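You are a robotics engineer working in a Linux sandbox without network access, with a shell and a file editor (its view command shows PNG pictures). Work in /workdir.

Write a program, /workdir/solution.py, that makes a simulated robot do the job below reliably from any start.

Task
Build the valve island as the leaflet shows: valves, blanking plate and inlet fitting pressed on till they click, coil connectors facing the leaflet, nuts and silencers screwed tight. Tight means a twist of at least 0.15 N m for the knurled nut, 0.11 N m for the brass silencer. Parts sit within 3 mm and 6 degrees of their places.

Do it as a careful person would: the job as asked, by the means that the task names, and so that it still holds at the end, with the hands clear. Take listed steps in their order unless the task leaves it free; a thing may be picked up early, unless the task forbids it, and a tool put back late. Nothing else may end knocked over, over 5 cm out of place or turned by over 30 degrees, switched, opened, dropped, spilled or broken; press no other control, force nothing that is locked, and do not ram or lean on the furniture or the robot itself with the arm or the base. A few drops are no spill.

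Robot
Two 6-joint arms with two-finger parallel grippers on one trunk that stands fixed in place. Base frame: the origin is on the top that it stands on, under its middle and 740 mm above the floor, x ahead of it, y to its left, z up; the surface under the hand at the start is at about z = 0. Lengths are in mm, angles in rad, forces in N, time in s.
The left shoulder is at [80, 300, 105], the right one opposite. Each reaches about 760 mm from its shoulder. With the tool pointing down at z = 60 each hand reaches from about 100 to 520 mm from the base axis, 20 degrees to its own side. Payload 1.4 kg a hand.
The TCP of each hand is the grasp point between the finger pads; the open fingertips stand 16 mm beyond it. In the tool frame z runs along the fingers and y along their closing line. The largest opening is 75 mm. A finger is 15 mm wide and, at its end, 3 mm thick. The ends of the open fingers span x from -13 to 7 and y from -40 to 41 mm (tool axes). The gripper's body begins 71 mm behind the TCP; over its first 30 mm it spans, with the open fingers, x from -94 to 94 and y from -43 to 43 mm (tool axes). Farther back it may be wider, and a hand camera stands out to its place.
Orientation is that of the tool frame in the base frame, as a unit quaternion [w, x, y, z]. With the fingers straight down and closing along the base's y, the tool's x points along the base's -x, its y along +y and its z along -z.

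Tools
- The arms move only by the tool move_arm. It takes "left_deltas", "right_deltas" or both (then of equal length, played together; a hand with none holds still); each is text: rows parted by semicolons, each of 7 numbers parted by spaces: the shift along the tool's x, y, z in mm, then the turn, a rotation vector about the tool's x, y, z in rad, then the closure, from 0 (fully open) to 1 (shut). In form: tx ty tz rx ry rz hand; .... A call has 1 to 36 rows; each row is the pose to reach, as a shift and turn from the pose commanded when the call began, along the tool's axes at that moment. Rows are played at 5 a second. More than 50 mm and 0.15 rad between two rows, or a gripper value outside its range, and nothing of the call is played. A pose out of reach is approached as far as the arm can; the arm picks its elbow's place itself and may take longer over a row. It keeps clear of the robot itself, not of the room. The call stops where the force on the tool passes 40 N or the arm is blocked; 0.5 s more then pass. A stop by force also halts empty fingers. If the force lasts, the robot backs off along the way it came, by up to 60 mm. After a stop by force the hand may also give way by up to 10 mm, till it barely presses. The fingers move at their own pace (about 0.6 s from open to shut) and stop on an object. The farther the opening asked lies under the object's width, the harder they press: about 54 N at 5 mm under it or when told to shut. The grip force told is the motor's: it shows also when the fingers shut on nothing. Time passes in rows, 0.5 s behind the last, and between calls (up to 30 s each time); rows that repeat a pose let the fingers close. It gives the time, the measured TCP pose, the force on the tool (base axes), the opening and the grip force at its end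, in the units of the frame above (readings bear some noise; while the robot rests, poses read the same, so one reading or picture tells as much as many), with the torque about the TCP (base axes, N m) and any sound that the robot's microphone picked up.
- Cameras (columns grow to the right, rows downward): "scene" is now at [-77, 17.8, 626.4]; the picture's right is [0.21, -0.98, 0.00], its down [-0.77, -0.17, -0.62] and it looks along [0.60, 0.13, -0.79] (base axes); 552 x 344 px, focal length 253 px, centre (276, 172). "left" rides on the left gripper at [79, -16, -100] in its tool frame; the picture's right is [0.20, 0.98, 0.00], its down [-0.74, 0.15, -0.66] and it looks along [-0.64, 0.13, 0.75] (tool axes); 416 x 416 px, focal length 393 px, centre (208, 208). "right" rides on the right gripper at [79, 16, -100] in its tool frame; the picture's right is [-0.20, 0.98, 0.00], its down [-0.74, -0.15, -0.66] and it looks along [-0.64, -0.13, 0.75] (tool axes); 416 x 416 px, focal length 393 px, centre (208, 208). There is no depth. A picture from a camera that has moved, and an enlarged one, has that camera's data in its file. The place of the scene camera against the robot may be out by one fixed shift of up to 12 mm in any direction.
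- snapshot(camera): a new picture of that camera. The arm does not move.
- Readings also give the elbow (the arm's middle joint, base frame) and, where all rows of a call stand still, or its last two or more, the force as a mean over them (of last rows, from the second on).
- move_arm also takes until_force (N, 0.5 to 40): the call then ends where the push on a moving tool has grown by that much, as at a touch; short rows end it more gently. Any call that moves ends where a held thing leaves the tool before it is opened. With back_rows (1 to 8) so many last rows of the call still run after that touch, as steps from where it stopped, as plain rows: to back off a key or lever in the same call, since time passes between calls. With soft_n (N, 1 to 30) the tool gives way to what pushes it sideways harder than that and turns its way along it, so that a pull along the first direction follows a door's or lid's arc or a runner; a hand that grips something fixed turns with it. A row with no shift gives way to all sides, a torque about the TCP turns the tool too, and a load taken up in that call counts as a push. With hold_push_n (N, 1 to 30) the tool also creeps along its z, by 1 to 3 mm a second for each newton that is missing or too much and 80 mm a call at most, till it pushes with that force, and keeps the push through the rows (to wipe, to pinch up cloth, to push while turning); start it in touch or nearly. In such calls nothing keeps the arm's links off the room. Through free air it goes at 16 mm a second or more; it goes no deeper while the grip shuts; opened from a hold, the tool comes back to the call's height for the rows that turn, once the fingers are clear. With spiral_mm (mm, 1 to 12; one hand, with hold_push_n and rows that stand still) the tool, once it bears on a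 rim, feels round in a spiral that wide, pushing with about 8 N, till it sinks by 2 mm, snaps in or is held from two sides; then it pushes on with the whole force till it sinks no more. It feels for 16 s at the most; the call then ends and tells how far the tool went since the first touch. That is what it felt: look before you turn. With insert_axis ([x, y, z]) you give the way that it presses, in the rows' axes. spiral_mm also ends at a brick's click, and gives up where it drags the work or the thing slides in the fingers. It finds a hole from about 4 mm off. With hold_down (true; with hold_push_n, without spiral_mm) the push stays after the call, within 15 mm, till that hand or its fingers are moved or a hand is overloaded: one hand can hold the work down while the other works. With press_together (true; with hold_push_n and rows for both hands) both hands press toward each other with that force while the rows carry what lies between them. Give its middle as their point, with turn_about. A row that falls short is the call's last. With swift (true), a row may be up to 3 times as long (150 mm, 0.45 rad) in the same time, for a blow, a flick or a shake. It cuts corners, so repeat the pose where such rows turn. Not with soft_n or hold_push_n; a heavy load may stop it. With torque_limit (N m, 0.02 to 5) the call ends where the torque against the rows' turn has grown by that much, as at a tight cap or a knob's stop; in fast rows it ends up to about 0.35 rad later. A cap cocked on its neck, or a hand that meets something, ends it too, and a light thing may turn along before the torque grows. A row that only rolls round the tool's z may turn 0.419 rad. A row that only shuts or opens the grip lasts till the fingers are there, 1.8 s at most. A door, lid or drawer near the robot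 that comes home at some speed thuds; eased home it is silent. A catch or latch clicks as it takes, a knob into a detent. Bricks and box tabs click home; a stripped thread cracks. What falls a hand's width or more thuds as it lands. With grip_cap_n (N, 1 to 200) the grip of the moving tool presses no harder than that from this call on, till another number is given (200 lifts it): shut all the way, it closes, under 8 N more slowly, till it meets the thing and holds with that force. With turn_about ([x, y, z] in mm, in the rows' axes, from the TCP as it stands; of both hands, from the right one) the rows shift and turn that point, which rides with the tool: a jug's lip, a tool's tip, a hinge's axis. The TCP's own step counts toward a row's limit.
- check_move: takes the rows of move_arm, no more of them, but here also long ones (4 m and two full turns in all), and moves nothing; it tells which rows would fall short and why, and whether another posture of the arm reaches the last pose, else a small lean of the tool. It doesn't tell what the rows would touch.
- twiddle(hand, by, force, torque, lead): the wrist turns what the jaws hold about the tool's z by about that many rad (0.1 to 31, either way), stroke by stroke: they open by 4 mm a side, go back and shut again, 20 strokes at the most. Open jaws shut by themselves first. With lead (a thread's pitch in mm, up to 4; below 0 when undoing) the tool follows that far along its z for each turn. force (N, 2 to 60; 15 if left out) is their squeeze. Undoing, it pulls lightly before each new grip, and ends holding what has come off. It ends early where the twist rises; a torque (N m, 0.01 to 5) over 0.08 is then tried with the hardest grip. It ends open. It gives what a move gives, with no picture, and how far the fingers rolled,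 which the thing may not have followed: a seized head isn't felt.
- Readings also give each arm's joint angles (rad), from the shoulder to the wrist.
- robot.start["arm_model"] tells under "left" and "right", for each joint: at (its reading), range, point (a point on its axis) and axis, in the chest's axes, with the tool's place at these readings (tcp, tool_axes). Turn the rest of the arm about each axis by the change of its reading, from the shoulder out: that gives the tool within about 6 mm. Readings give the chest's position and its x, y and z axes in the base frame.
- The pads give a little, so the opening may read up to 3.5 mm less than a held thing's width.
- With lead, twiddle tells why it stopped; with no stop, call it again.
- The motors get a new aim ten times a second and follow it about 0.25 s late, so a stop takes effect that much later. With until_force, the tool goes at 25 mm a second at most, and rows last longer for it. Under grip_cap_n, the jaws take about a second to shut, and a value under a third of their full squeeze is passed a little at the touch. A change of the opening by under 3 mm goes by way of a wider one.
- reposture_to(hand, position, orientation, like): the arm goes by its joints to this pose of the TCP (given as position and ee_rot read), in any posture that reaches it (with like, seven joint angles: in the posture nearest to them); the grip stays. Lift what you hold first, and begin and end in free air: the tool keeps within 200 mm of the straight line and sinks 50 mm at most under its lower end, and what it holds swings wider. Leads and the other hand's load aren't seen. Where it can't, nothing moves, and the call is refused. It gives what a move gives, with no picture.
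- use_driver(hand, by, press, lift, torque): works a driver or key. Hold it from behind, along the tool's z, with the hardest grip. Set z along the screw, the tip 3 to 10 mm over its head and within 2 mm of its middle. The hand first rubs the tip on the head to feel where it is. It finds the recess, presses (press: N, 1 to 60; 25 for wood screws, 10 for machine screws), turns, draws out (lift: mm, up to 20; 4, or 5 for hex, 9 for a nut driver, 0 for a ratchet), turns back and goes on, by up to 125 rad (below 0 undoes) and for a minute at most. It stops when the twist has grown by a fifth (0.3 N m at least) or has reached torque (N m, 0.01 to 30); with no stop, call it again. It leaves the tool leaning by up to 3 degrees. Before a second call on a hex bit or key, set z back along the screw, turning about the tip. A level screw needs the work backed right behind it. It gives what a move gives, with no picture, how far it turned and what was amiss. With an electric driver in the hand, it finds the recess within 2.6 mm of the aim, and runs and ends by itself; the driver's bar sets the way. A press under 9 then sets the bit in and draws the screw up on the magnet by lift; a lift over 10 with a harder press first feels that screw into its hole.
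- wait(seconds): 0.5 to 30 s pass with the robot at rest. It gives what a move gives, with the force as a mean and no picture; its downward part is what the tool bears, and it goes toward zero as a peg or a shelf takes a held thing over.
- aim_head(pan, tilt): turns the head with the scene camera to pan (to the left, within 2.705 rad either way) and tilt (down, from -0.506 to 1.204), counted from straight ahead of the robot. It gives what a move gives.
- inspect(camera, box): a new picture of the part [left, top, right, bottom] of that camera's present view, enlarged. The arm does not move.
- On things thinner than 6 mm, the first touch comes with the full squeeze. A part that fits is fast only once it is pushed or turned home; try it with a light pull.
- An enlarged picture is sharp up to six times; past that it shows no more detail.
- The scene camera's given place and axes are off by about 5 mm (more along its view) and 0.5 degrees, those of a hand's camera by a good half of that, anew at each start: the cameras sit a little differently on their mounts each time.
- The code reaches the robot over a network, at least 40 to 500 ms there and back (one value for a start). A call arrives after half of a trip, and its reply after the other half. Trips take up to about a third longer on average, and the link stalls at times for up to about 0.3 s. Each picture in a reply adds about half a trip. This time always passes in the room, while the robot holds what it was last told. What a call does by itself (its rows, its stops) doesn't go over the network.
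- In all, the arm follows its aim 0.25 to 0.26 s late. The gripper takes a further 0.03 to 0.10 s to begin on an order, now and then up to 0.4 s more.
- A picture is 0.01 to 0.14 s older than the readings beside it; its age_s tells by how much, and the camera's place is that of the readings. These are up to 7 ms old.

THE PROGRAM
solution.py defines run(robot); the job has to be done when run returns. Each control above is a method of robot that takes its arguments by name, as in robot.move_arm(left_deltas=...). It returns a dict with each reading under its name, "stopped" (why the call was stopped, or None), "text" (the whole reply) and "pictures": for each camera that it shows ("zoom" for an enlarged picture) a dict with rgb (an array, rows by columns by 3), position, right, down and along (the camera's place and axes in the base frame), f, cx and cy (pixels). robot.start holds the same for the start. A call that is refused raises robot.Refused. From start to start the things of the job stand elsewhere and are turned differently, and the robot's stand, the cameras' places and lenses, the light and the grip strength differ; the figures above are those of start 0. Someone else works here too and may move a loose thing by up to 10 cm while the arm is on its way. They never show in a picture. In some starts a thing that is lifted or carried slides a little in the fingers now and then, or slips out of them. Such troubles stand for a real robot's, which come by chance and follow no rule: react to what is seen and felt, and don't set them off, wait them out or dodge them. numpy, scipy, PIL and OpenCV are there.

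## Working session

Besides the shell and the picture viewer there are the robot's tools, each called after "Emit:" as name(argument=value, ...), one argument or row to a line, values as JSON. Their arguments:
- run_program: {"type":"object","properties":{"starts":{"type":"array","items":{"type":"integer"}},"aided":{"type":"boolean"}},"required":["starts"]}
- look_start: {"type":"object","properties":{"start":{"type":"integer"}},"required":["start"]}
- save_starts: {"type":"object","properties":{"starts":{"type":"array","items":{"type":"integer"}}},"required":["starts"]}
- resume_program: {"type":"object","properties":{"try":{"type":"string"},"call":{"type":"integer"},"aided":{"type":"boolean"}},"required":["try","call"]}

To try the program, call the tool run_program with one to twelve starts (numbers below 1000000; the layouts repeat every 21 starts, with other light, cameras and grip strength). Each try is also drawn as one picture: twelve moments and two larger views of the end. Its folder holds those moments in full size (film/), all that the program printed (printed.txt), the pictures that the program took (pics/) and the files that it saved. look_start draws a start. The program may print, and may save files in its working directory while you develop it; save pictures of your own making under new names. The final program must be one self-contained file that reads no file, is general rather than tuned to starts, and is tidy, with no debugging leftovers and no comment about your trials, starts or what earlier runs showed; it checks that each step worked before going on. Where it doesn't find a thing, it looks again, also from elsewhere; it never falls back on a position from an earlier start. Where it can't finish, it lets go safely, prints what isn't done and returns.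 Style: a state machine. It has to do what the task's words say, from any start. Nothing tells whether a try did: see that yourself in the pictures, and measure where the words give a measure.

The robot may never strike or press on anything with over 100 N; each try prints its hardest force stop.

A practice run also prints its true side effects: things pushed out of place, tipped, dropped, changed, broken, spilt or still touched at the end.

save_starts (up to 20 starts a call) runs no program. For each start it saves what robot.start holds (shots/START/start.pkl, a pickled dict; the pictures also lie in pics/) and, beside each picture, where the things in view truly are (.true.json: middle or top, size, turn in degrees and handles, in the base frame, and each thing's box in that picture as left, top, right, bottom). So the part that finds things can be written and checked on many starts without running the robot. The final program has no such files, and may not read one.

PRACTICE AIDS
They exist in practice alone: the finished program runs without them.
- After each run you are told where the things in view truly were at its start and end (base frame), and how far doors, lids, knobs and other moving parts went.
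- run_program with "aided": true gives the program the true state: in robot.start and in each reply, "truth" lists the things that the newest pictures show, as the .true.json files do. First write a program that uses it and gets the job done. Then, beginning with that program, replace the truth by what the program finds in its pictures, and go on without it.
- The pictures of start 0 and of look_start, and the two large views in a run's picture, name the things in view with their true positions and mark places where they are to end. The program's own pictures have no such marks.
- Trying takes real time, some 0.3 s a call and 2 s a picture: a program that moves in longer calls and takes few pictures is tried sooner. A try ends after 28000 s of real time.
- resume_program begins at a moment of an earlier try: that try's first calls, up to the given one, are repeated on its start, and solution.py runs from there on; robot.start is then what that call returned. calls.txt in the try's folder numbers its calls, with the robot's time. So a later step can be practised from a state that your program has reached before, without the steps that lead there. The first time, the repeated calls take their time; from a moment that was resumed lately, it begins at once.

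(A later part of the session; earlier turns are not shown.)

View /workdir/tmp/a.png

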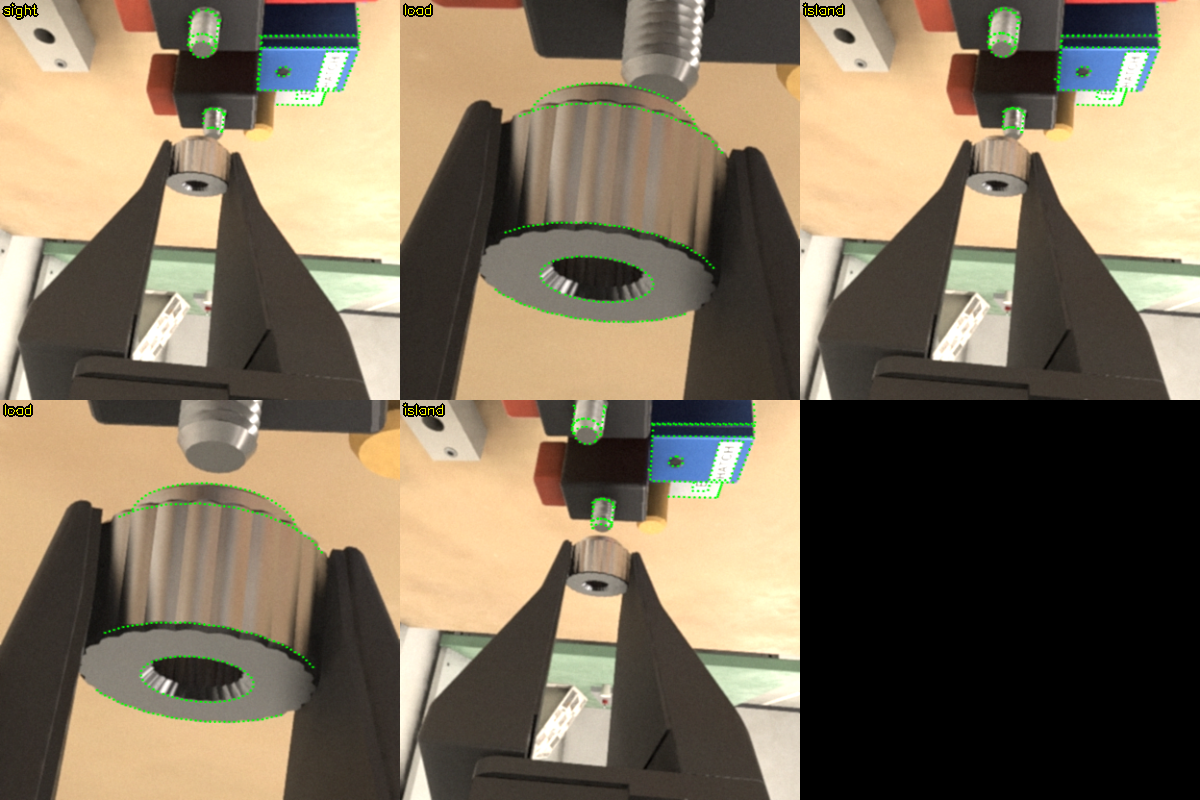

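Emit:
run_program(
  starts=[339,340,341,342,343,344,345,346,347,348,349],
)

```text
start 339: the program ran to its end; ended at 1967 s after 1300 calls; force stops 0; side effects: none; picture: runs/054_start339/film.png
truly, at the start (base frame, mm): solenoid coil middle [288.0, -203.0, 14.0], turned -138.0 degrees; solenoid coil middle [376.0, -417.0, 14.0], turned -169.0 degrees; solenoid coil middle [639.0, -331.0, 14.0], turned -78.0 degrees; blue valve middle [438.0, -123.0, 33.0], turned 55.0 degrees; knurled nut middle [759.0, -385.0, 8.0], turned 104.0 degrees; red valve middle [305.0, 4.0, 33.0], turned 126.0 degrees; knurled nut middle [617.0, -195.0, 8.0], turned 168.0 degrees; green valve middle [256.0, 99.0, 33.0], turned 81.0 degrees; knurled nut middle [366.0, -306.0, 8.0], turned -54.0 degrees; yellow valve middle [263.0, -302.0, 33.0], turned 44.0 degrees; knurled nut middle [399.0, -346.0, 8.0], turned 133.0 degrees; brass silencer middle [619.0, -234.0, 22.0], turned -147.0 degrees; brass silencer middle [582.0, -278.0, 22.0], turned -29.0 degrees; blue inlet fitting middle [498.0, -161.0, 20.0], turned -157.0 degrees; blanking plate middle [153.0, -23.0, 8.0], turned 179.0 degrees; leaflet middle [666.0, 6.0, 133.0], turned -50.0 degrees
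truly, at the end (base frame, mm): solenoid coil middle [354.0, -120.0, 82.0], turned -45.0 degrees; solenoid coil middle [386.0, -153.0, 82.0], turned -46.0 degrees; solenoid coil middle [484.0, -251.0, 82.0], turned -46.0 degrees; solenoid coil middle [452.0, -218.0, 82.0], turned -44.0 degrees; blue valve middle [336.0, -138.0, 73.0], turned -46.0 degrees; knurled nut middle [448.0, -222.0, 104.0], turned 128.0 degrees; red valve middle [368.0, -170.0, 73.0], turned -46.0 degrees; knurled nut middle [480.0, -255.0, 104.0], turned -131.0 degrees; green valve middle [434.0, -235.0, 74.0], turned -46.0 degrees; knurled nut middle [350.0, -125.0, 104.0], turned -32.0 degrees; yellow valve middle [466.0, -268.0, 73.0], turned -46.0 degrees; knurled nut middle [382.0, -157.0, 104.0], turned 113.0 degrees; brass silencer middle [534.0, -336.0, 53.0], turned -103.0 degrees; brass silencer middle [301.0, -103.0, 53.0], turned 44.0 degrees; blue inlet fitting middle [501.0, -303.0, 46.0], turned 37.0 degrees; blanking plate middle [401.0, -203.0, 48.0], turned -45.0 degrees
Trouble in FETCH: the coil is not where it was
Trouble in FETCH: the coil is not where it was
Trouble in FETCH: the coil is not where it was
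Catches heard to hold: 6. Tight: silencer 0.20 N m, silencer 0.23 N m, nut 0.28 N m, nut 0.30 N m, nut 0.32 N m, nut 0.32 N m.
The valve island is built.

start 340: the program ran to its end; ended at 2066 s after 1291 calls; force stops 0; side effects: none; picture: runs/054_start340/film.png
truly, at the start (base frame, mm): solenoid coil middle [529.0, -198.0, 14.0], turned 4.0 degrees; solenoid coil middle [598.0, -396.0, 14.0], turned -82.0 degrees; solenoid coil middle [668.0, -344.0, 14.0], turned 86.0 degrees; solenoid coil middle [492.0, -386.0, 14.0], turned -127.0 degrees; blue valve middle [389.0, -86.0, 33.0], turned 30.0 degrees; knurled nut middle [592.0, -182.0, 8.0], turned -18.0 degrees; red valve middle [114.0, 66.0, 33.0], turned -110.0 degrees; knurled nut middle [675.0, -197.0, 8.0], turned 112.0 degrees; green valve middle [254.0, 38.0, 33.0], turned -88.0 degrees; yellow valve middle [185.0, -246.0, 33.0], turned 168.0 degrees; knurled nut middle [463.0, -156.0, 8.0], turned 38.0 degrees; brass silencer middle [501.0, -129.0, 22.0], turned 9.0 degrees; brass silencer middle [436.0, -322.0, 22.0], turned 83.0 degrees; blue inlet fitting middle [418.0, 40.0, 20.0], turned 163.0 degrees; blanking plate middle [168.0, -18.0, 8.0], turned 175.0 degrees; leaflet middle [581.0, 64.0, 133.0], turned -47.0 degrees
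truly, at the end (base frame, mm): solenoid coil middle [351.0, -118.0, 82.0], turned -46.0 degrees; solenoid coil middle [449.0, -215.0, 82.0], turned -48.0 degrees; solenoid coil middle [416.0, -182.0, 82.0], turned -44.0 degrees; solenoid coil middle [318.0, -85.0, 82.0], turned -45.0 degrees; blue valve middle [301.0, -103.0, 73.0], turned -46.0 degrees; knurled nut middle [347.0, -122.0, 104.0], turned 69.0 degrees; red valve middle [333.0, -135.0, 73.0], turned -46.0 degrees; knurled nut middle [412.0, -187.0, 104.0], turned 138.0 degrees; green valve middle [398.0, -200.0, 73.0], turned -45.0 degrees; knurled nut middle [445.0, -219.0, 104.0], turned 152.0 degrees; yellow valve middle [431.0, -232.0, 74.0], turned -46.0 degrees; knurled nut middle [314.0, -89.0, 104.0], turned 103.0 degrees; brass silencer middle [499.0, -301.0, 53.0], turned -6.0 degrees; brass silencer middle [265.0, -67.0, 53.0], turned -56.0 degrees; blue inlet fitting middle [465.0, -267.0, 46.0], turned 0.0 degrees; blanking plate middle [366.0, -168.0, 48.0], turned -45.0 degrees
Trouble in SET_DOWN: the coil has slipped out
Catches heard to hold: 6. Tight: silencer 0.24 N m, silencer 0.23 N m, nut 0.35 N m, nut 0.32 N m, nut 0.27 N m, nut 0.20 N m.
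The valve island is built.

start 341: the program ran to its end; ended at 1999 s after 1185 calls; force stops 0; side effects: none; picture: runs/054_start341/film.png
truly, at the start (base frame, mm): solenoid coil middle [726.0, -427.0, 14.0], turned 108.0 degrees; solenoid coil middle [784.0, -383.0, 14.0], turned 77.0 degrees; solenoid coil middle [416.0, -126.0, 14.0], turned 58.0 degrees; solenoid coil middle [549.0, -457.0, 14.0], turned 89.0 degrees; blue valve middle [333.0, 43.0, 33.0], turned 20.0 degrees; knurled nut middle [346.0, -46.0, 8.0], turned -172.0 degrees; red valve middle [314.0, -340.0, 33.0], turned 70.0 degrees; knurled nut middle [691.0, -339.0, 8.0], turned 100.0 degrees; green valve middle [394.0, 178.0, 33.0], turned -72.0 degrees; knurled nut middle [584.0, -120.0, 8.0], turned 24.0 degrees; yellow valve middle [226.0, -121.0, 33.0], turned -52.0 degrees; knurled nut middle [485.0, -196.0, 8.0], turned -99.0 degrees; brass silencer middle [258.0, -258.0, 22.0], turned -91.0 degrees; brass silencer middle [419.0, -390.0, 22.0], turned 53.0 degrees; blue inlet fitting middle [400.0, -313.0, 20.0], turned 174.0 degrees; blanking plate middle [132.0, 114.0, 8.0], turned -15.0 degrees
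truly, at the end (base frame, mm): solenoid coil middle [591.0, -399.0, 14.0], turned 108.0 degrees; solenoid coil middle [667.0, -533.0, 14.0], turned 77.0 degrees; solenoid coil middle [416.0, -126.0, 14.0], turned 58.0 degrees; solenoid coil middle [549.0, -457.0, 14.0], turned 89.0 degrees; blue valve middle [336.0, -138.0, 73.0], turned -45.0 degrees; knurled nut middle [346.0, -46.0, 8.0], turned -172.0 degrees; red valve middle [368.0, -170.0, 73.0], turned -45.0 degrees; green valve middle [433.0, -235.0, 73.0], turned -45.0 degrees; knurled nut middle [584.0, -120.0, 8.0], turned 24.0 degrees; yellow valve middle [466.0, -268.0, 73.0], turned -45.0 degrees; knurled nut middle [485.0, -196.0, 8.0], turned -99.0 degrees; brass silencer middle [301.0, -103.0, 53.0], turned -60.0 degrees; brass silencer middle [534.0, -336.0, 53.0], turned 14.0 degrees; blue inlet fitting middle [501.0, -303.0, 46.0], turned -49.0 degrees; blanking plate middle [401.0, -203.0, 48.0], turned -45.0 degrees
Trouble in INSERT: the silencer does not go in
Catches heard to hold: 6. Tight: silencer 0.21 N m, silencer 0.20 N m.
Not done: coil on the blue valve, coil on the red valve, coil on the green valve, coil on the yellow valve, nut on the coil on the blue valve, nut on the coil on the red valve, nut on the coil on the green valve, nut on the coil on the yellow valve

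start 342: the program ran to its end; ended at 2052 s after 1325 calls; force stops 0; side effects: none; picture: runs/054_start342/film.png
truly, at the start (base frame, mm): solenoid coil middle [69.0, -83.0, 14.0], turned 122.0 degrees; solenoid coil middle [142.0, 270.0, 14.0], turned 179.0 degrees; solenoid coil middle [378.0, 174.0, 14.0], turned -83.0 degrees; solenoid coil middle [111.0, 23.0, 14.0], turned -155.0 degrees; blue valve middle [312.0, 624.0, 33.0], turned 37.0 degrees; knurled nut middle [484.0, -42.0, 8.0], turned 42.0 degrees; red valve middle [53.0, 493.0, 33.0], turned -28.0 degrees; green valve middle [217.0, 684.0, 33.0], turned -125.0 degrees; knurled nut middle [415.0, -29.0, 8.0], turned 21.0 degrees; yellow valve middle [319.0, 756.0, 33.0], turned -56.0 degrees; knurled nut middle [199.0, 262.0, 8.0], turned -92.0 degrees; brass silencer middle [441.0, 285.0, 22.0], turned 176.0 degrees; blue inlet fitting middle [196.0, 183.0, 9.0], turned 140.0 degrees; blanking plate middle [416.0, 717.0, 8.0], turned 136.0 degrees; leaflet middle [589.0, 395.0, 133.0], turned -93.0 degrees
truly, at the end (base frame, mm): solenoid coil middle [315.0, 230.0, 82.0], turned -91.0 degrees; solenoid coil middle [315.0, 369.0, 82.0], turned -90.0 degrees; solenoid coil middle [315.0, 277.0, 82.0], turned -92.0 degrees; solenoid coil middle [315.0, 414.0, 82.0], turned -89.0 degrees; blue valve middle [290.0, 415.0, 73.0], turned -90.0 degrees; knurled nut middle [309.0, 230.0, 104.0], turned 104.0 degrees; red valve middle [290.0, 369.0, 73.0], turned -91.0 degrees; knurled nut middle [309.0, 369.0, 104.0], turned -96.0 degrees; green valve middle [290.0, 277.0, 73.0], turned -91.0 degrees; knurled nut middle [309.0, 278.0, 104.0], turned 28.0 degrees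; yellow valve middle [290.0, 231.0, 73.0], turned -91.0 degrees; knurled nut middle [309.0, 415.0, 104.0], turned -107.0 degrees; brass silencer middle [290.0, 465.0, 53.0], turned 161.0 degrees; blanking plate middle [290.0, 323.0, 48.0], turned -90.0 degrees
Catches heard to hold: 6. Tight: silencer 0.22 N m, silencer 0.26 N m, nut 0.27 N m, nut 0.31 N m, nut 0.48 N m, nut 0.36 N m.
The valve island is built.

start 343: the simulator could not run this start; take another

start 344: the program ran to its end; ended at 3347 s after 2129 calls; force stops 0; side effects: none; picture: runs/054_start344/film.png
truly, at the start (base frame, mm): solenoid coil middle [88.0, 78.0, 14.0], turned -72.0 degrees; solenoid coil middle [209.0, 64.0, 14.0], turned -139.0 degrees; solenoid coil middle [188.0, 233.0, 14.0], turned -135.0 degrees; solenoid coil middle [291.0, -4.0, 14.0], turned -78.0 degrees; blue valve middle [747.0, 341.0, 33.0], turned -89.0 degrees; knurled nut middle [319.0, 210.0, 8.0], turned 126.0 degrees; red valve middle [324.0, 333.0, 33.0], turned 9.0 degrees; knurled nut middle [380.0, -105.0, 8.0], turned -70.0 degrees; green valve middle [518.0, 497.0, 33.0], turned 61.0 degrees; knurled nut middle [231.0, -125.0, 8.0], turned 68.0 degrees; yellow valve middle [816.0, 378.0, 33.0], turned 35.0 degrees; knurled nut middle [417.0, 84.0, 8.0], turned 23.0 degrees; brass silencer middle [561.0, 393.0, 22.0], turned -52.0 degrees; brass silencer middle [496.0, 432.0, 22.0], turned 146.0 degrees; blue inlet fitting middle [619.0, 346.0, 20.0], turned -142.0 degrees; leaflet middle [635.0, 1.0, 133.0], turned -135.0 degrees
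truly, at the end (base frame, mm): solenoid coil middle [419.0, 185.0, 82.0], turned -136.0 degrees; solenoid coil middle [516.0, 282.0, 82.0], turned -133.0 degrees; solenoid coil middle [483.0, 249.0, 82.0], turned -138.0 degrees; solenoid coil middle [386.0, 152.0, 82.0], turned -136.0 degrees; blue valve middle [499.0, 301.0, 73.0], turned -136.0 degrees; knurled nut middle [512.0, 287.0, 104.0], turned 179.0 degrees; red valve middle [466.0, 268.0, 73.0], turned -136.0 degrees; knurled nut middle [382.0, 157.0, 104.0], turned -42.0 degrees; green valve middle [401.0, 202.0, 74.0], turned -136.0 degrees; knurled nut middle [415.0, 188.0, 104.0], turned -134.0 degrees; yellow valve middle [369.0, 170.0, 73.0], turned -136.0 degrees; knurled nut middle [479.0, 254.0, 104.0], turned -5.0 degrees; brass silencer middle [534.0, 336.0, 53.0], turned 103.0 degrees; blue inlet fitting middle [334.0, 136.0, 46.0], turned 165.0 degrees; blanking plate middle [433.0, 235.0, 48.0], turned -135.0 degrees
Trouble in FETCH: the red has slipped out
Trouble in SET_DOWN: the green has slipped out
Trouble in PUSH: the yellow is not where it was
Trouble in PUSH: the yellow is not where it was
Trouble in PUSH: the yellow is not where it was
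Trouble in FETCH: the fitting is not where it was
Trouble in FETCH: the fitting has slipped out
Trouble in SET_DOWN: the fitting has slipped out
Trouble in INSERT: the yellow has slipped out
Catches heard to hold: 6. Tight: silencer 0.21 N m, silencer 0.19 N m, nut 0.38 N m, nut 0.36 N m, nut 0.26 N m, nut 0.21 N m.
The valve island is built.

start 345: the program ran to its end; ended at 2020 s after 1295 calls; force stops 0; side effects: none; picture: runs/054_start345/film.png
truly, at the start (base frame, mm): solenoid coil middle [507.0, -288.0, 14.0], turned 174.0 degrees; solenoid coil middle [291.0, -321.0, 14.0], turned 86.0 degrees; solenoid coil middle [393.0, -375.0, 14.0], turned -85.0 degrees; blue valve middle [45.0, -81.0, 33.0], turned -39.0 degrees; knurled nut middle [620.0, -408.0, 8.0], turned 24.0 degrees; red valve middle [320.0, -119.0, 33.0], turned -136.0 degrees; knurled nut middle [674.0, -212.0, 8.0], turned 144.0 degrees; green valve middle [211.0, -291.0, 33.0], turned -153.0 degrees; knurled nut middle [410.0, -170.0, 8.0], turned 129.0 degrees; yellow valve middle [-46.0, 107.0, 33.0], turned 176.0 degrees; brass silencer middle [386.0, -17.0, 22.0], turned -32.0 degrees; brass silencer middle [149.0, -94.0, 22.0], turned -2.0 degrees; blue inlet fitting middle [272.0, 30.0, 20.0], turned -138.0 degrees; blanking plate middle [290.0, 183.0, 8.0], turned 138.0 degrees; leaflet middle [563.0, 23.0, 133.0], turned -48.0 degrees
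truly, at the end (base frame, mm): solenoid coil middle [283.0, -121.0, 82.0], turned -45.0 degrees; solenoid coil middle [315.0, -153.0, 82.0], turned -46.0 degrees; solenoid coil middle [380.0, -218.0, 82.0], turned -43.0 degrees; solenoid coil middle [413.0, -250.0, 82.0], turned -44.0 degrees; blue valve middle [265.0, -138.0, 73.0], turned -46.0 degrees; knurled nut middle [376.0, -222.0, 104.0], turned 61.0 degrees; red valve middle [298.0, -170.0, 73.0], turned -46.0 degrees; knurled nut middle [409.0, -254.0, 104.0], turned 146.0 degrees; green valve middle [363.0, -235.0, 73.0], turned -45.0 degrees; knurled nut middle [279.0, -125.0, 104.0], turned 164.0 degrees; yellow valve middle [395.0, -268.0, 73.0], turned -45.0 degrees; knurled nut middle [311.0, -157.0, 104.0], turned 29.0 degrees; brass silencer middle [463.0, -336.0, 53.0], turned -123.0 degrees; brass silencer middle [230.0, -103.0, 53.0], turned 27.0 degrees; blue inlet fitting middle [430.0, -303.0, 46.0], turned 173.0 degrees; blanking plate middle [330.0, -203.0, 48.0], turned -45.0 degrees
Catches heard to hold: 6. Tight: silencer 0.35 N m, silencer 0.23 N m, nut 0.29 N m, nut 0.33 N m, nut 0.21 N m, nut 0.29 N m.
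The valve island is built.

start 346: the program ran to its end; ended at 2106 s after 1272 calls; force stops 0; side effects: none; picture: runs/054_start346/film.png
truly, at the start (base frame, mm): solenoid coil middle [499.0, -47.0, 14.0], turned -137.0 degrees; solenoid coil middle [319.0, -268.0, 14.0], turned -26.0 degrees; solenoid coil middle [508.0, -176.0, 14.0], turned 148.0 degrees; solenoid coil middle [608.0, -389.0, 14.0], turned 42.0 degrees; blue valve middle [206.0, -141.0, 33.0], turned 144.0 degrees; knurled nut middle [457.0, -333.0, 8.0], turned -139.0 degrees; red valve middle [306.0, 220.0, 33.0], turned -33.0 degrees; green valve middle [291.0, 7.0, 33.0], turned -153.0 degrees; yellow valve middle [116.0, 12.0, 33.0], turned -111.0 degrees; knurled nut middle [569.0, -416.0, 8.0], turned -168.0 degrees; brass silencer middle [358.0, 103.0, 22.0], turned 99.0 degrees; brass silencer middle [597.0, -161.0, 22.0], turned 87.0 degrees; blue inlet fitting middle [249.0, -218.0, 20.0], turned 5.0 degrees; blanking plate middle [86.0, 120.0, 8.0], turned -17.0 degrees; leaflet middle [566.0, 113.0, 133.0], turned -45.0 degrees
truly, at the end (base frame, mm): solenoid coil middle [417.0, -182.0, 82.0], turned -44.0 degrees; solenoid coil middle [319.0, -85.0, 82.0], turned -45.0 degrees; solenoid coil middle [351.0, -118.0, 82.0], turned -46.0 degrees; solenoid coil middle [448.0, -216.0, 82.0], turned -45.0 degrees; blue valve middle [301.0, -103.0, 73.0], turned -46.0 degrees; knurled nut middle [314.0, -89.0, 104.0], turned 65.0 degrees; red valve middle [333.0, -135.0, 73.0], turned -46.0 degrees; knurled nut middle [347.0, -122.0, 104.0], turned -105.0 degrees; green valve middle [398.0, -200.0, 74.0], turned -46.0 degrees; knurled nut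 middle [444.0, -220.0, 104.0], turned -50.0 degrees; yellow valve middle [431.0, -233.0, 73.0], turned -46.0 degrees; knurled nut middle [412.0, -186.0, 104.0], turned -150.0 degrees; brass silencer middle [265.0, -67.0, 53.0], turned 132.0 degrees; brass silencer middle [499.0, -301.0, 53.0], turned 146.0 degrees; blue inlet fitting middle [465.0, -267.0, 46.0], turned 138.0 degrees; blanking plate middle [366.0, -168.0, 48.0], turned -45.0 degrees
Trouble in INSERT: the blue has slipped out
Catches heard to hold: 6. Tight: silencer 0.20 N m, silencer 0.18 N m, nut 0.25 N m, nut 0.24 N m, nut 0.22 N m, nut 0.30 N m.
The valve island is built.

start 347: the program ran to its end; ended at 2419 s after 1495 calls; force stops 0; side effects: none; picture: runs/054_start347/film.png
truly, at the start (base frame, mm): solenoid coil middle [338.0, 95.0, 14.0], turned 17.0 degrees; solenoid coil middle [155.0, 30.0, 14.0], turned -82.0 degrees; solenoid coil middle [107.0, -98.0, 14.0], turned 6.0 degrees; solenoid coil middle [408.0, -61.0, 14.0], turned 119.0 degrees; blue valve middle [352.0, 374.0, 33.0], turned -96.0 degrees; knurled nut middle [548.0, 292.0, 8.0], turned 18.0 degrees; red valve middle [809.0, 417.0, 33.0], turned -173.0 degrees; knurled nut middle [174.0, 303.0, 8.0], turned 81.0 degrees; green valve middle [687.0, 653.0, 33.0], turned -52.0 degrees; knurled nut middle [84.0, 108.0, 8.0], turned -33.0 degrees; yellow valve middle [683.0, 391.0, 33.0], turned 118.0 degrees; knurled nut middle [159.0, -40.0, 8.0], turned -125.0 degrees; brass silencer middle [573.0, 474.0, 22.0], turned 108.0 degrees; brass silencer middle [420.0, 152.0, 9.0], turned -64.0 degrees; blue inlet fitting middle [252.0, 265.0, 20.0], turned -173.0 degrees; blanking plate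 middle [522.0, 410.0, 8.0], turned 56.0 degrees
truly, at the end (base frame, mm): solenoid coil middle [446.0, 282.0, 82.0], turned -135.0 degrees; solenoid coil middle [413.0, 250.0, 82.0], turned -136.0 degrees; solenoid coil middle [348.0, 185.0, 82.0], turned -136.0 degrees; solenoid coil middle [315.0, 153.0, 82.0], turned -137.0 degrees; blue valve middle [428.0, 301.0, 73.0], turned -136.0 degrees; knurled nut middle [312.0, 157.0, 104.0], turned -11.0 degrees; red valve middle [395.0, 268.0, 73.0], turned -136.0 degrees; knurled nut middle [441.0, 287.0, 104.0], turned -108.0 degrees; green valve middle [331.0, 203.0, 74.0], turned -136.0 degrees; knurled nut middle [408.0, 254.0, 104.0], turned 152.0 degrees; yellow valve middle [298.0, 171.0, 73.0], turned -136.0 degrees; knurled nut middle [345.0, 190.0, 104.0], turned 23.0 degrees; brass silencer middle [463.0, 336.0, 53.0], turned 116.0 degrees; blue inlet fitting middle [263.0, 136.0, 46.0], turned -158.0 degrees; blanking plate middle [363.0, 235.0, 48.0], turned -135.0 degrees
Catches heard to hold: 6. Tight: silencer 0.24 N m, silencer 0.27 N m, nut 0.24 N m, nut 0.23 N m, nut 0.28 N m, nut 0.29 N m.
The valve island is built.

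start 348: the program ran to its end; ended at 1426 s after 750 calls; force stops 0; side effects: none; picture: runs/054_start348/film.png
truly, at the start (base frame, mm): solenoid coil middle [189.0, 86.0, 14.0], turned -86.0 degrees; solenoid coil middle [243.0, 239.0, 14.0], turned 96.0 degrees; solenoid coil middle [351.0, 70.0, 14.0], turned -71.0 degrees; solenoid coil middle [365.0, -156.0, 14.0], turned 155.0 degrees; blue valve middle [379.0, 493.0, 33.0], turned 15.0 degrees; knurled nut middle [120.0, -30.0, 8.0], turned -1.0 degrees; red valve middle [332.0, 321.0, 33.0], turned -131.0 degrees; knurled nut middle [479.0, 166.0, 8.0], turned -68.0 degrees; green valve middle [651.0, 332.0, 33.0], turned -19.0 degrees; knurled nut middle [155.0, -70.0, 8.0], turned 25.0 degrees; yellow valve middle [780.0, 536.0, 33.0], turned 60.0 degrees; knurled nut middle [252.0, 28.0, 8.0], turned -178.0 degrees; brass silencer middle [699.0, 397.0, 22.0], turned -70.0 degrees; brass silencer middle [303.0, -30.0, 22.0], turned -172.0 degrees; blue inlet fitting middle [472.0, 387.0, 20.0], turned 91.0 degrees; blanking plate middle [538.0, 460.0, 8.0], turned 92.0 degrees
truly, at the end (base frame, mm): solenoid coil middle [189.0, 86.0, 14.0], turned -86.0 degrees; solenoid coil middle [243.0, 239.0, 14.0], turned 96.0 degrees; solenoid coil middle [351.0, 70.0, 14.0], turned -71.0 degrees; solenoid coil middle [365.0, -156.0, 14.0], turned 155.0 degrees; blue valve middle [499.0, 301.0, 73.0], turned -136.0 degrees; red valve middle [466.0, 268.0, 73.0], turned -136.0 degrees; knurled nut middle [479.0, 166.0, 8.0], turned -68.0 degrees; green valve middle [401.0, 203.0, 73.0], turned -134.0 degrees; yellow valve middle [759.0, 517.0, 13.0], turned 61.0 degrees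; knurled nut middle [252.0, 28.0, 8.0], turned -178.0 degrees; brass silencer middle [301.0, 103.0, 53.0], turned 156.0 degrees; brass silencer middle [534.0, 336.0, 53.0], turned 167.0 degrees; blue inlet fitting middle [334.0, 136.0, 46.0], turned 46.0 degrees; blanking plate middle [433.0, 235.0, 48.0], turned -135.0 degrees
Trouble in CHOOSE: the yellow can't be got at
Trouble in CHOOSE: the yellow can't be got at
Trouble in CHOOSE: the yellow can't be got at
Trouble in CHOOSE: the yellow can't be got at
Trouble in CHOOSE: the yellow can't be got at
Trouble in CHOOSE: the yellow can't be got at
Trouble in CHOOSE: the yellow can't be got at
Trouble in CHOOSE: the yellow can't be got at
Trouble in CHOOSE: the yellow can't be got at
Trouble in CHOOSE: the yellow can't be got at
Trouble in CHOOSE: the yellow can't be got at
Trouble in CHOOSE: the yellow can't be got at
Trouble in CHOOSE: the yellow can't be got at
Trouble in CHOOSE: the yellow can't be got at
Trouble in CHOOSE: the yellow can't be got at
Trouble in CHOOSE: the yellow can't be got at
Trouble in CHOOSE: the yellow can't be got at
Trouble in CHOOSE: the yellow can't be got at
Trouble in CHOOSE: the yellow can't be got at
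Trouble in CHOOSE: the yellow can't be got at
Trouble in CHOOSE: the yellow can't be got at
Trouble in CHOOSE: the yellow can't be got at
Catches heard to hold: 5. Tight: silencer 0.30 N m, silencer 0.22 N m.
Not done: yellow valve, coil on the blue valve, coil on the red valve, coil on the green valve, coil on the yellow valve, nut on the coil on the blue valve, nut on the coil on the red valve, nut on the coil on the green valve, nut on the coil on the yellow valve

start 349: the program ran to its end; ended at 2013 s after 1373 calls; force stops 0; side effects: none; picture: runs/054_start349/film.png
truly, at the start (base frame, mm): solenoid coil middle [498.0, -264.0, 14.0], turned -61.0 degrees; solenoid coil middle [397.0, -351.0, 14.0], turned -119.0 degrees; solenoid coil middle [597.0, -327.0, 14.0], turned -74.0 degrees; solenoid coil middle [689.0, -364.0, 14.0], turned 125.0 degrees; blue valve middle [23.0, 116.0, 33.0], turned 179.0 degrees; knurled nut middle [261.0, 59.0, 8.0], turned -132.0 degrees; red valve middle [237.0, -343.0, 33.0], turned 112.0 degrees; knurled nut middle [650.0, -505.0, 8.0], turned 58.0 degrees; green valve middle [333.0, -115.0, 33.0], turned -124.0 degrees; knurled nut middle [344.0, -424.0, 8.0], turned -85.0 degrees; yellow valve middle [229.0, 135.0, 33.0], turned -105.0 degrees; knurled nut middle [222.0, -252.0, 8.0], turned 104.0 degrees; brass silencer middle [310.0, 98.0, 22.0], turned 18.0 degrees; brass silencer middle [425.0, -66.0, 22.0], turned -41.0 degrees; blue inlet fitting middle [278.0, -226.0, 20.0], turned -179.0 degrees; blanking plate middle [105.0, -13.0, 8.0], turned 116.0 degrees
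truly, at the end (base frame, mm): solenoid coil middle [315.0, -154.0, 82.0], turned -45.0 degrees; solenoid coil middle [283.0, -121.0, 82.0], turned -46.0 degrees; solenoid coil middle [414.0, -251.0, 82.0], turned -44.0 degrees; solenoid coil middle [381.0, -219.0, 82.0], turned -47.0 degrees; blue valve middle [265.0, -138.0, 73.0], turned -46.0 degrees; knurled nut middle [377.0, -222.0, 104.0], turned 111.0 degrees; red valve middle [298.0, -170.0, 73.0], turned -46.0 degrees; knurled nut middle [409.0, -255.0, 104.0], turned 106.0 degrees; green valve middle [363.0, -236.0, 73.0], turned -46.0 degrees; knurled nut middle [311.0, -157.0, 104.0], turned -68.0 degrees; yellow valve middle [395.0, -268.0, 73.0], turned -46.0 degrees; knurled nut middle [279.0, -125.0, 104.0], turned 107.0 degrees; brass silencer middle [463.0, -336.0, 53.0], turned 29.0 degrees; brass silencer middle [230.0, -103.0, 53.0], turned -12.0 degrees; blue inlet fitting middle [430.0, -303.0, 46.0], turned -148.0 degrees; blanking plate middle [330.0, -203.0, 48.0], turned -45.0 degrees
Catches heard to hold: 6. Tight: silencer 0.26 N m, silencer 0.23 N m, nut 0.37 N m, nut 0.31 N m, nut 0.37 N m, nut 0.33 N m.
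The valve island is built.
```

```bash
cd /workdir; cmp solution.py bak/final_053.py && echo same; wc solution.py; ls; ls runs | tail -15; tail -40 runs/054_start341/printed.txt; tail -40 runs/054_start341/calls.txt | cut -c1-160
```

```text
same
  2998  19835 157401 solution.py
__pycache__
bak
build.py
calib.py
coils.py
dall
dev.py
devtail.py
dips.py
dry.py
dv.py
e13
ed.py
ins.py
lf
lg
lib.py
lint.py
mont.py
nuts.py
pics
probe.py
py
raw
rect.py
runs
shots
slips.py
solution.py
src
start0
stuck.py
t1.py
t10.py
t11.py
t12.py
t13.py
t14.py
t15.py
t16.py
t17.py
t18.py
t2.py
t3.py
t4.py
t5.py
t6.py
t7.py
t8.py
t9.py
tex.py
tm.py
tmp
top.py
tr
trs
ts
tstray.py
x_drop.py
x_few.py
x_fric.py
x_m.py
x_stop.py
x_str.py
x_sysid.py
x_var.py
052_start327
052_start328
052_start329
052_start330
052_start331
054_start339
054_start340
054_start341
054_start342
054_start344
054_start345
054_start346
054_start347
054_start348
054_start349
Trouble in INSERT: the silencer does not go in
Catches heard to hold: 6. Tight: silencer 0.21 N m, silencer 0.20 N m.
Not done: coil on the blue valve, coil on the red valve, coil on the green valve, coil on the yellow valve, nut on the coil on the blue valve, nut on the coil on the red valve, nut on the coil on the green valve, nut on the coil on the yellow valve
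1146 1895.2 s move_arm
1147 1895.3 s inspect
1148 1896.5 s check_move
1149 1903.5 s move_arm
1150 1903.5 s snapshot
1151 1904.6 s check_move
1152 1911.8 s move_arm
1153 1911.8 s inspect
1154 1912.8 s check_move
1155 1919.8 s move_arm
1156 1919.8 s snapshot
1157 1920.9 s check_move
1158 1928.1 s move_arm
1159 1928.2 s inspect
1160 1929.2 s check_move
1161 1936.2 s move_arm
1162 1936.3 s snapshot
1163 1937.6 s check_move
1164 1944.8 s move_arm
1165 1944.9 s inspect
1166 1946.0 s check_move
1167 1953.0 s move_arm
1168 1953.0 s snapshot
1169 1954.1 s check_move
1170 1961.3 s move_arm
1171 1961.4 s inspect
1172 1962.5 s check_move
1173 1969.5 s move_arm
1174 1969.5 s snapshot
1175 1970.7 s check_move
1176 1977.9 s move_arm
1177 1978.0 s inspect
1178 1979.2 s check_move
1179 1986.1 s move_arm
1180 1986.2 s snapshot
1181 1987.3 s check_move
1182 1994.5 s move_arm
1183 1994.5 s inspect
1184 1995.2 s check_move
1185 1998.8 s move_arm
```

```bash
cd /workdir; ls src; wc -l src/*; ls runs/054_start341; ls runs/054_start341/film; ls runs/054_start341/pics | grep png | tail -70 | tr '\n' ' '; cat tmp/sheet.py; cat tmp/rp.py; grep -n "def \|^class " src/*.py | grep -i "state\|search\|peer\|examine\|choose\|survey\|patience\|def run" 
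```

```text
a_geom.py
b_shapes.py
c_parts.py
d_fit.py
e_arm.py
f_see.py
g_parts.py
h_world.py
i_plan.py
j_skills.py
k_job.py
   116 src/a_geom.py
   149 src/b_shapes.py
   109 src/c_parts.py
   212 src/d_fit.py
   403 src/e_arm.py
   127 src/f_see.py
   352 src/g_parts.py
   238 src/h_world.py
   425 src/i_plan.py
   332 src/j_skills.py
   583 src/k_job.py
  3046 total
calls.txt
film
film.png
pics
printed.txt
solution.py
00_0s.png
01_34s.png
02_82s.png
03_187s.png
04_306s.png
05_469s.png
06_643s.png
07_799s.png
08_989s.png
09_1362s.png
10_1681s.png
11_1999s.png
733_right.png 747_zoom.png 748_right.png 750_zoom.png 751_right.png 765_right.png 766_zoom.png 769_right.png 773_zoom.png 778_zoom.png 784_zoom.png 788_right.png 789_zoom.png 790_right.png 795_zoom.png 796_right.png 807_right.png 808_zoom.png 811_zoom.png 813_zoom.png 814_zoom.png 817_left.png 820_left.png 823_left.png 828_left.png 831_left.png 836_zoom.png 840_zoom.png 845_zoom.png 849_zoom.png 857_left.png 866_zoom.png 870_zoom.png 877_zoom.png 881_right.png 882_zoom.png 883_right.png 892_zoom.png 893_right.png 905_right.png 906_zoom.png 909_right.png 913_zoom.png 916_right.png 919_zoom.png 922_right.png 925_zoom.png 928_right.png 931_zoom.png 934_right.png 938_zoom.png 941_right.png 944_zoom.png 947_right.png 950_zoom.png 953_right.png 956_zoom.png 960_right.png 963_zoom.png 966_right.png 969_zoom.png 972_right.png 975_zoom.png 978_right.png 981_zoom.png 984_right.png 988_zoom.png 991_right.png 994_zoom.png 997_right.png exec(open("dv.py").read())
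import sys
r,a,b,n=sys.argv[1],int(sys.argv[2]),int(sys.argv[3]),int(sys.argv[4]); fn=sys.argv[5]; zoom=len(sys.argv)>6
P=[(k,f) for k,f in pics(r,a,b) if zoom or 'zoom' not in f]
P=[P[i] for i in sorted(set(np.linspace(0,len(P)-1,n).astype(int)))]
grid([label(cv2.resize((255*(cv2.imread(f)/255)**.75).astype('u1'),(260,260)),'%d %s'%(k,f.split('_')[-1][0])) for k,f in P],6,fn=fn)
exec(open("dv.py").read())
import sys
S=int(sys.argv[1]); run='052_start%d'%S; P=dict(pics(run)); IM=[]
def show(n,pic,items,covers=()): IM.append(label(cv2.resize(overlay(pic,items,covers),(400,400)),n))
class R:
    start=pickle.load(open('shots/%d/start.pkl'%S,'rb')); Refused=KeyError; queue=[]
    def snapshot(s,camera,box=None):
        d=picdata(P[s.queue.pop(0)]); return {'pictures':{camera:d,'zoom':d},'text':''}
    inspect=snapshot
r=R(); j=Job(r); w=j.world
rough=spot_manifold(j.head.whole); pic=Picture(picdata(P[7])); M=fit_manifold(pic,rough); print(M[:3,3],yaw_of(M)/DEG); show('M',pic,[(MANIFOLD,M)])
w.M=pose(rz(yaw_of(M)),M[:3,3]*[1,1,0]); w.slots=island_slots(('blue','red','plate','green','yellow'))
w.arms.sort(key=lambda arm: norm(arm.foot - rough[:3, 3])); arm=w.arms[0]; wk=Worker(arm,w)
H=[n for n,f in P.items() if arm.side in f]
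def at(*ns): r.queue=list(ns); arm.told=Picture(picdata(P[ns[0]])).camera@inv(arm.told_mount)
at(H[0]-4,H[0]-3); arm.find_fingers(); print('mount',d6(offset(arm.mount,arm.told_mount)))
for n in H[:4]:
    at(n); wk.sight(20 if arm.sightings else 32); print(arm.errors[:6]/DEG,arm.errors[6:9],arm.errors[9:]/DEG)
grid(IM,4)
src/f_see.py:11:def search(shape, T, picture, point, span, turns=(0,), covers=(), grain=1.5):
src/k_job.py:29:    def run(self, state=State.FIND_MANIFOLD):
src/k_job.py:111:    def survey(self):
src/k_job.py:140:    def search(self):
src/k_job.py:154:    def peer(self):
src/k_job.py:183:    def choose(self):
src/k_job.py:264:    def examine(self):
src/k_job.py:582:def run(robot):
```

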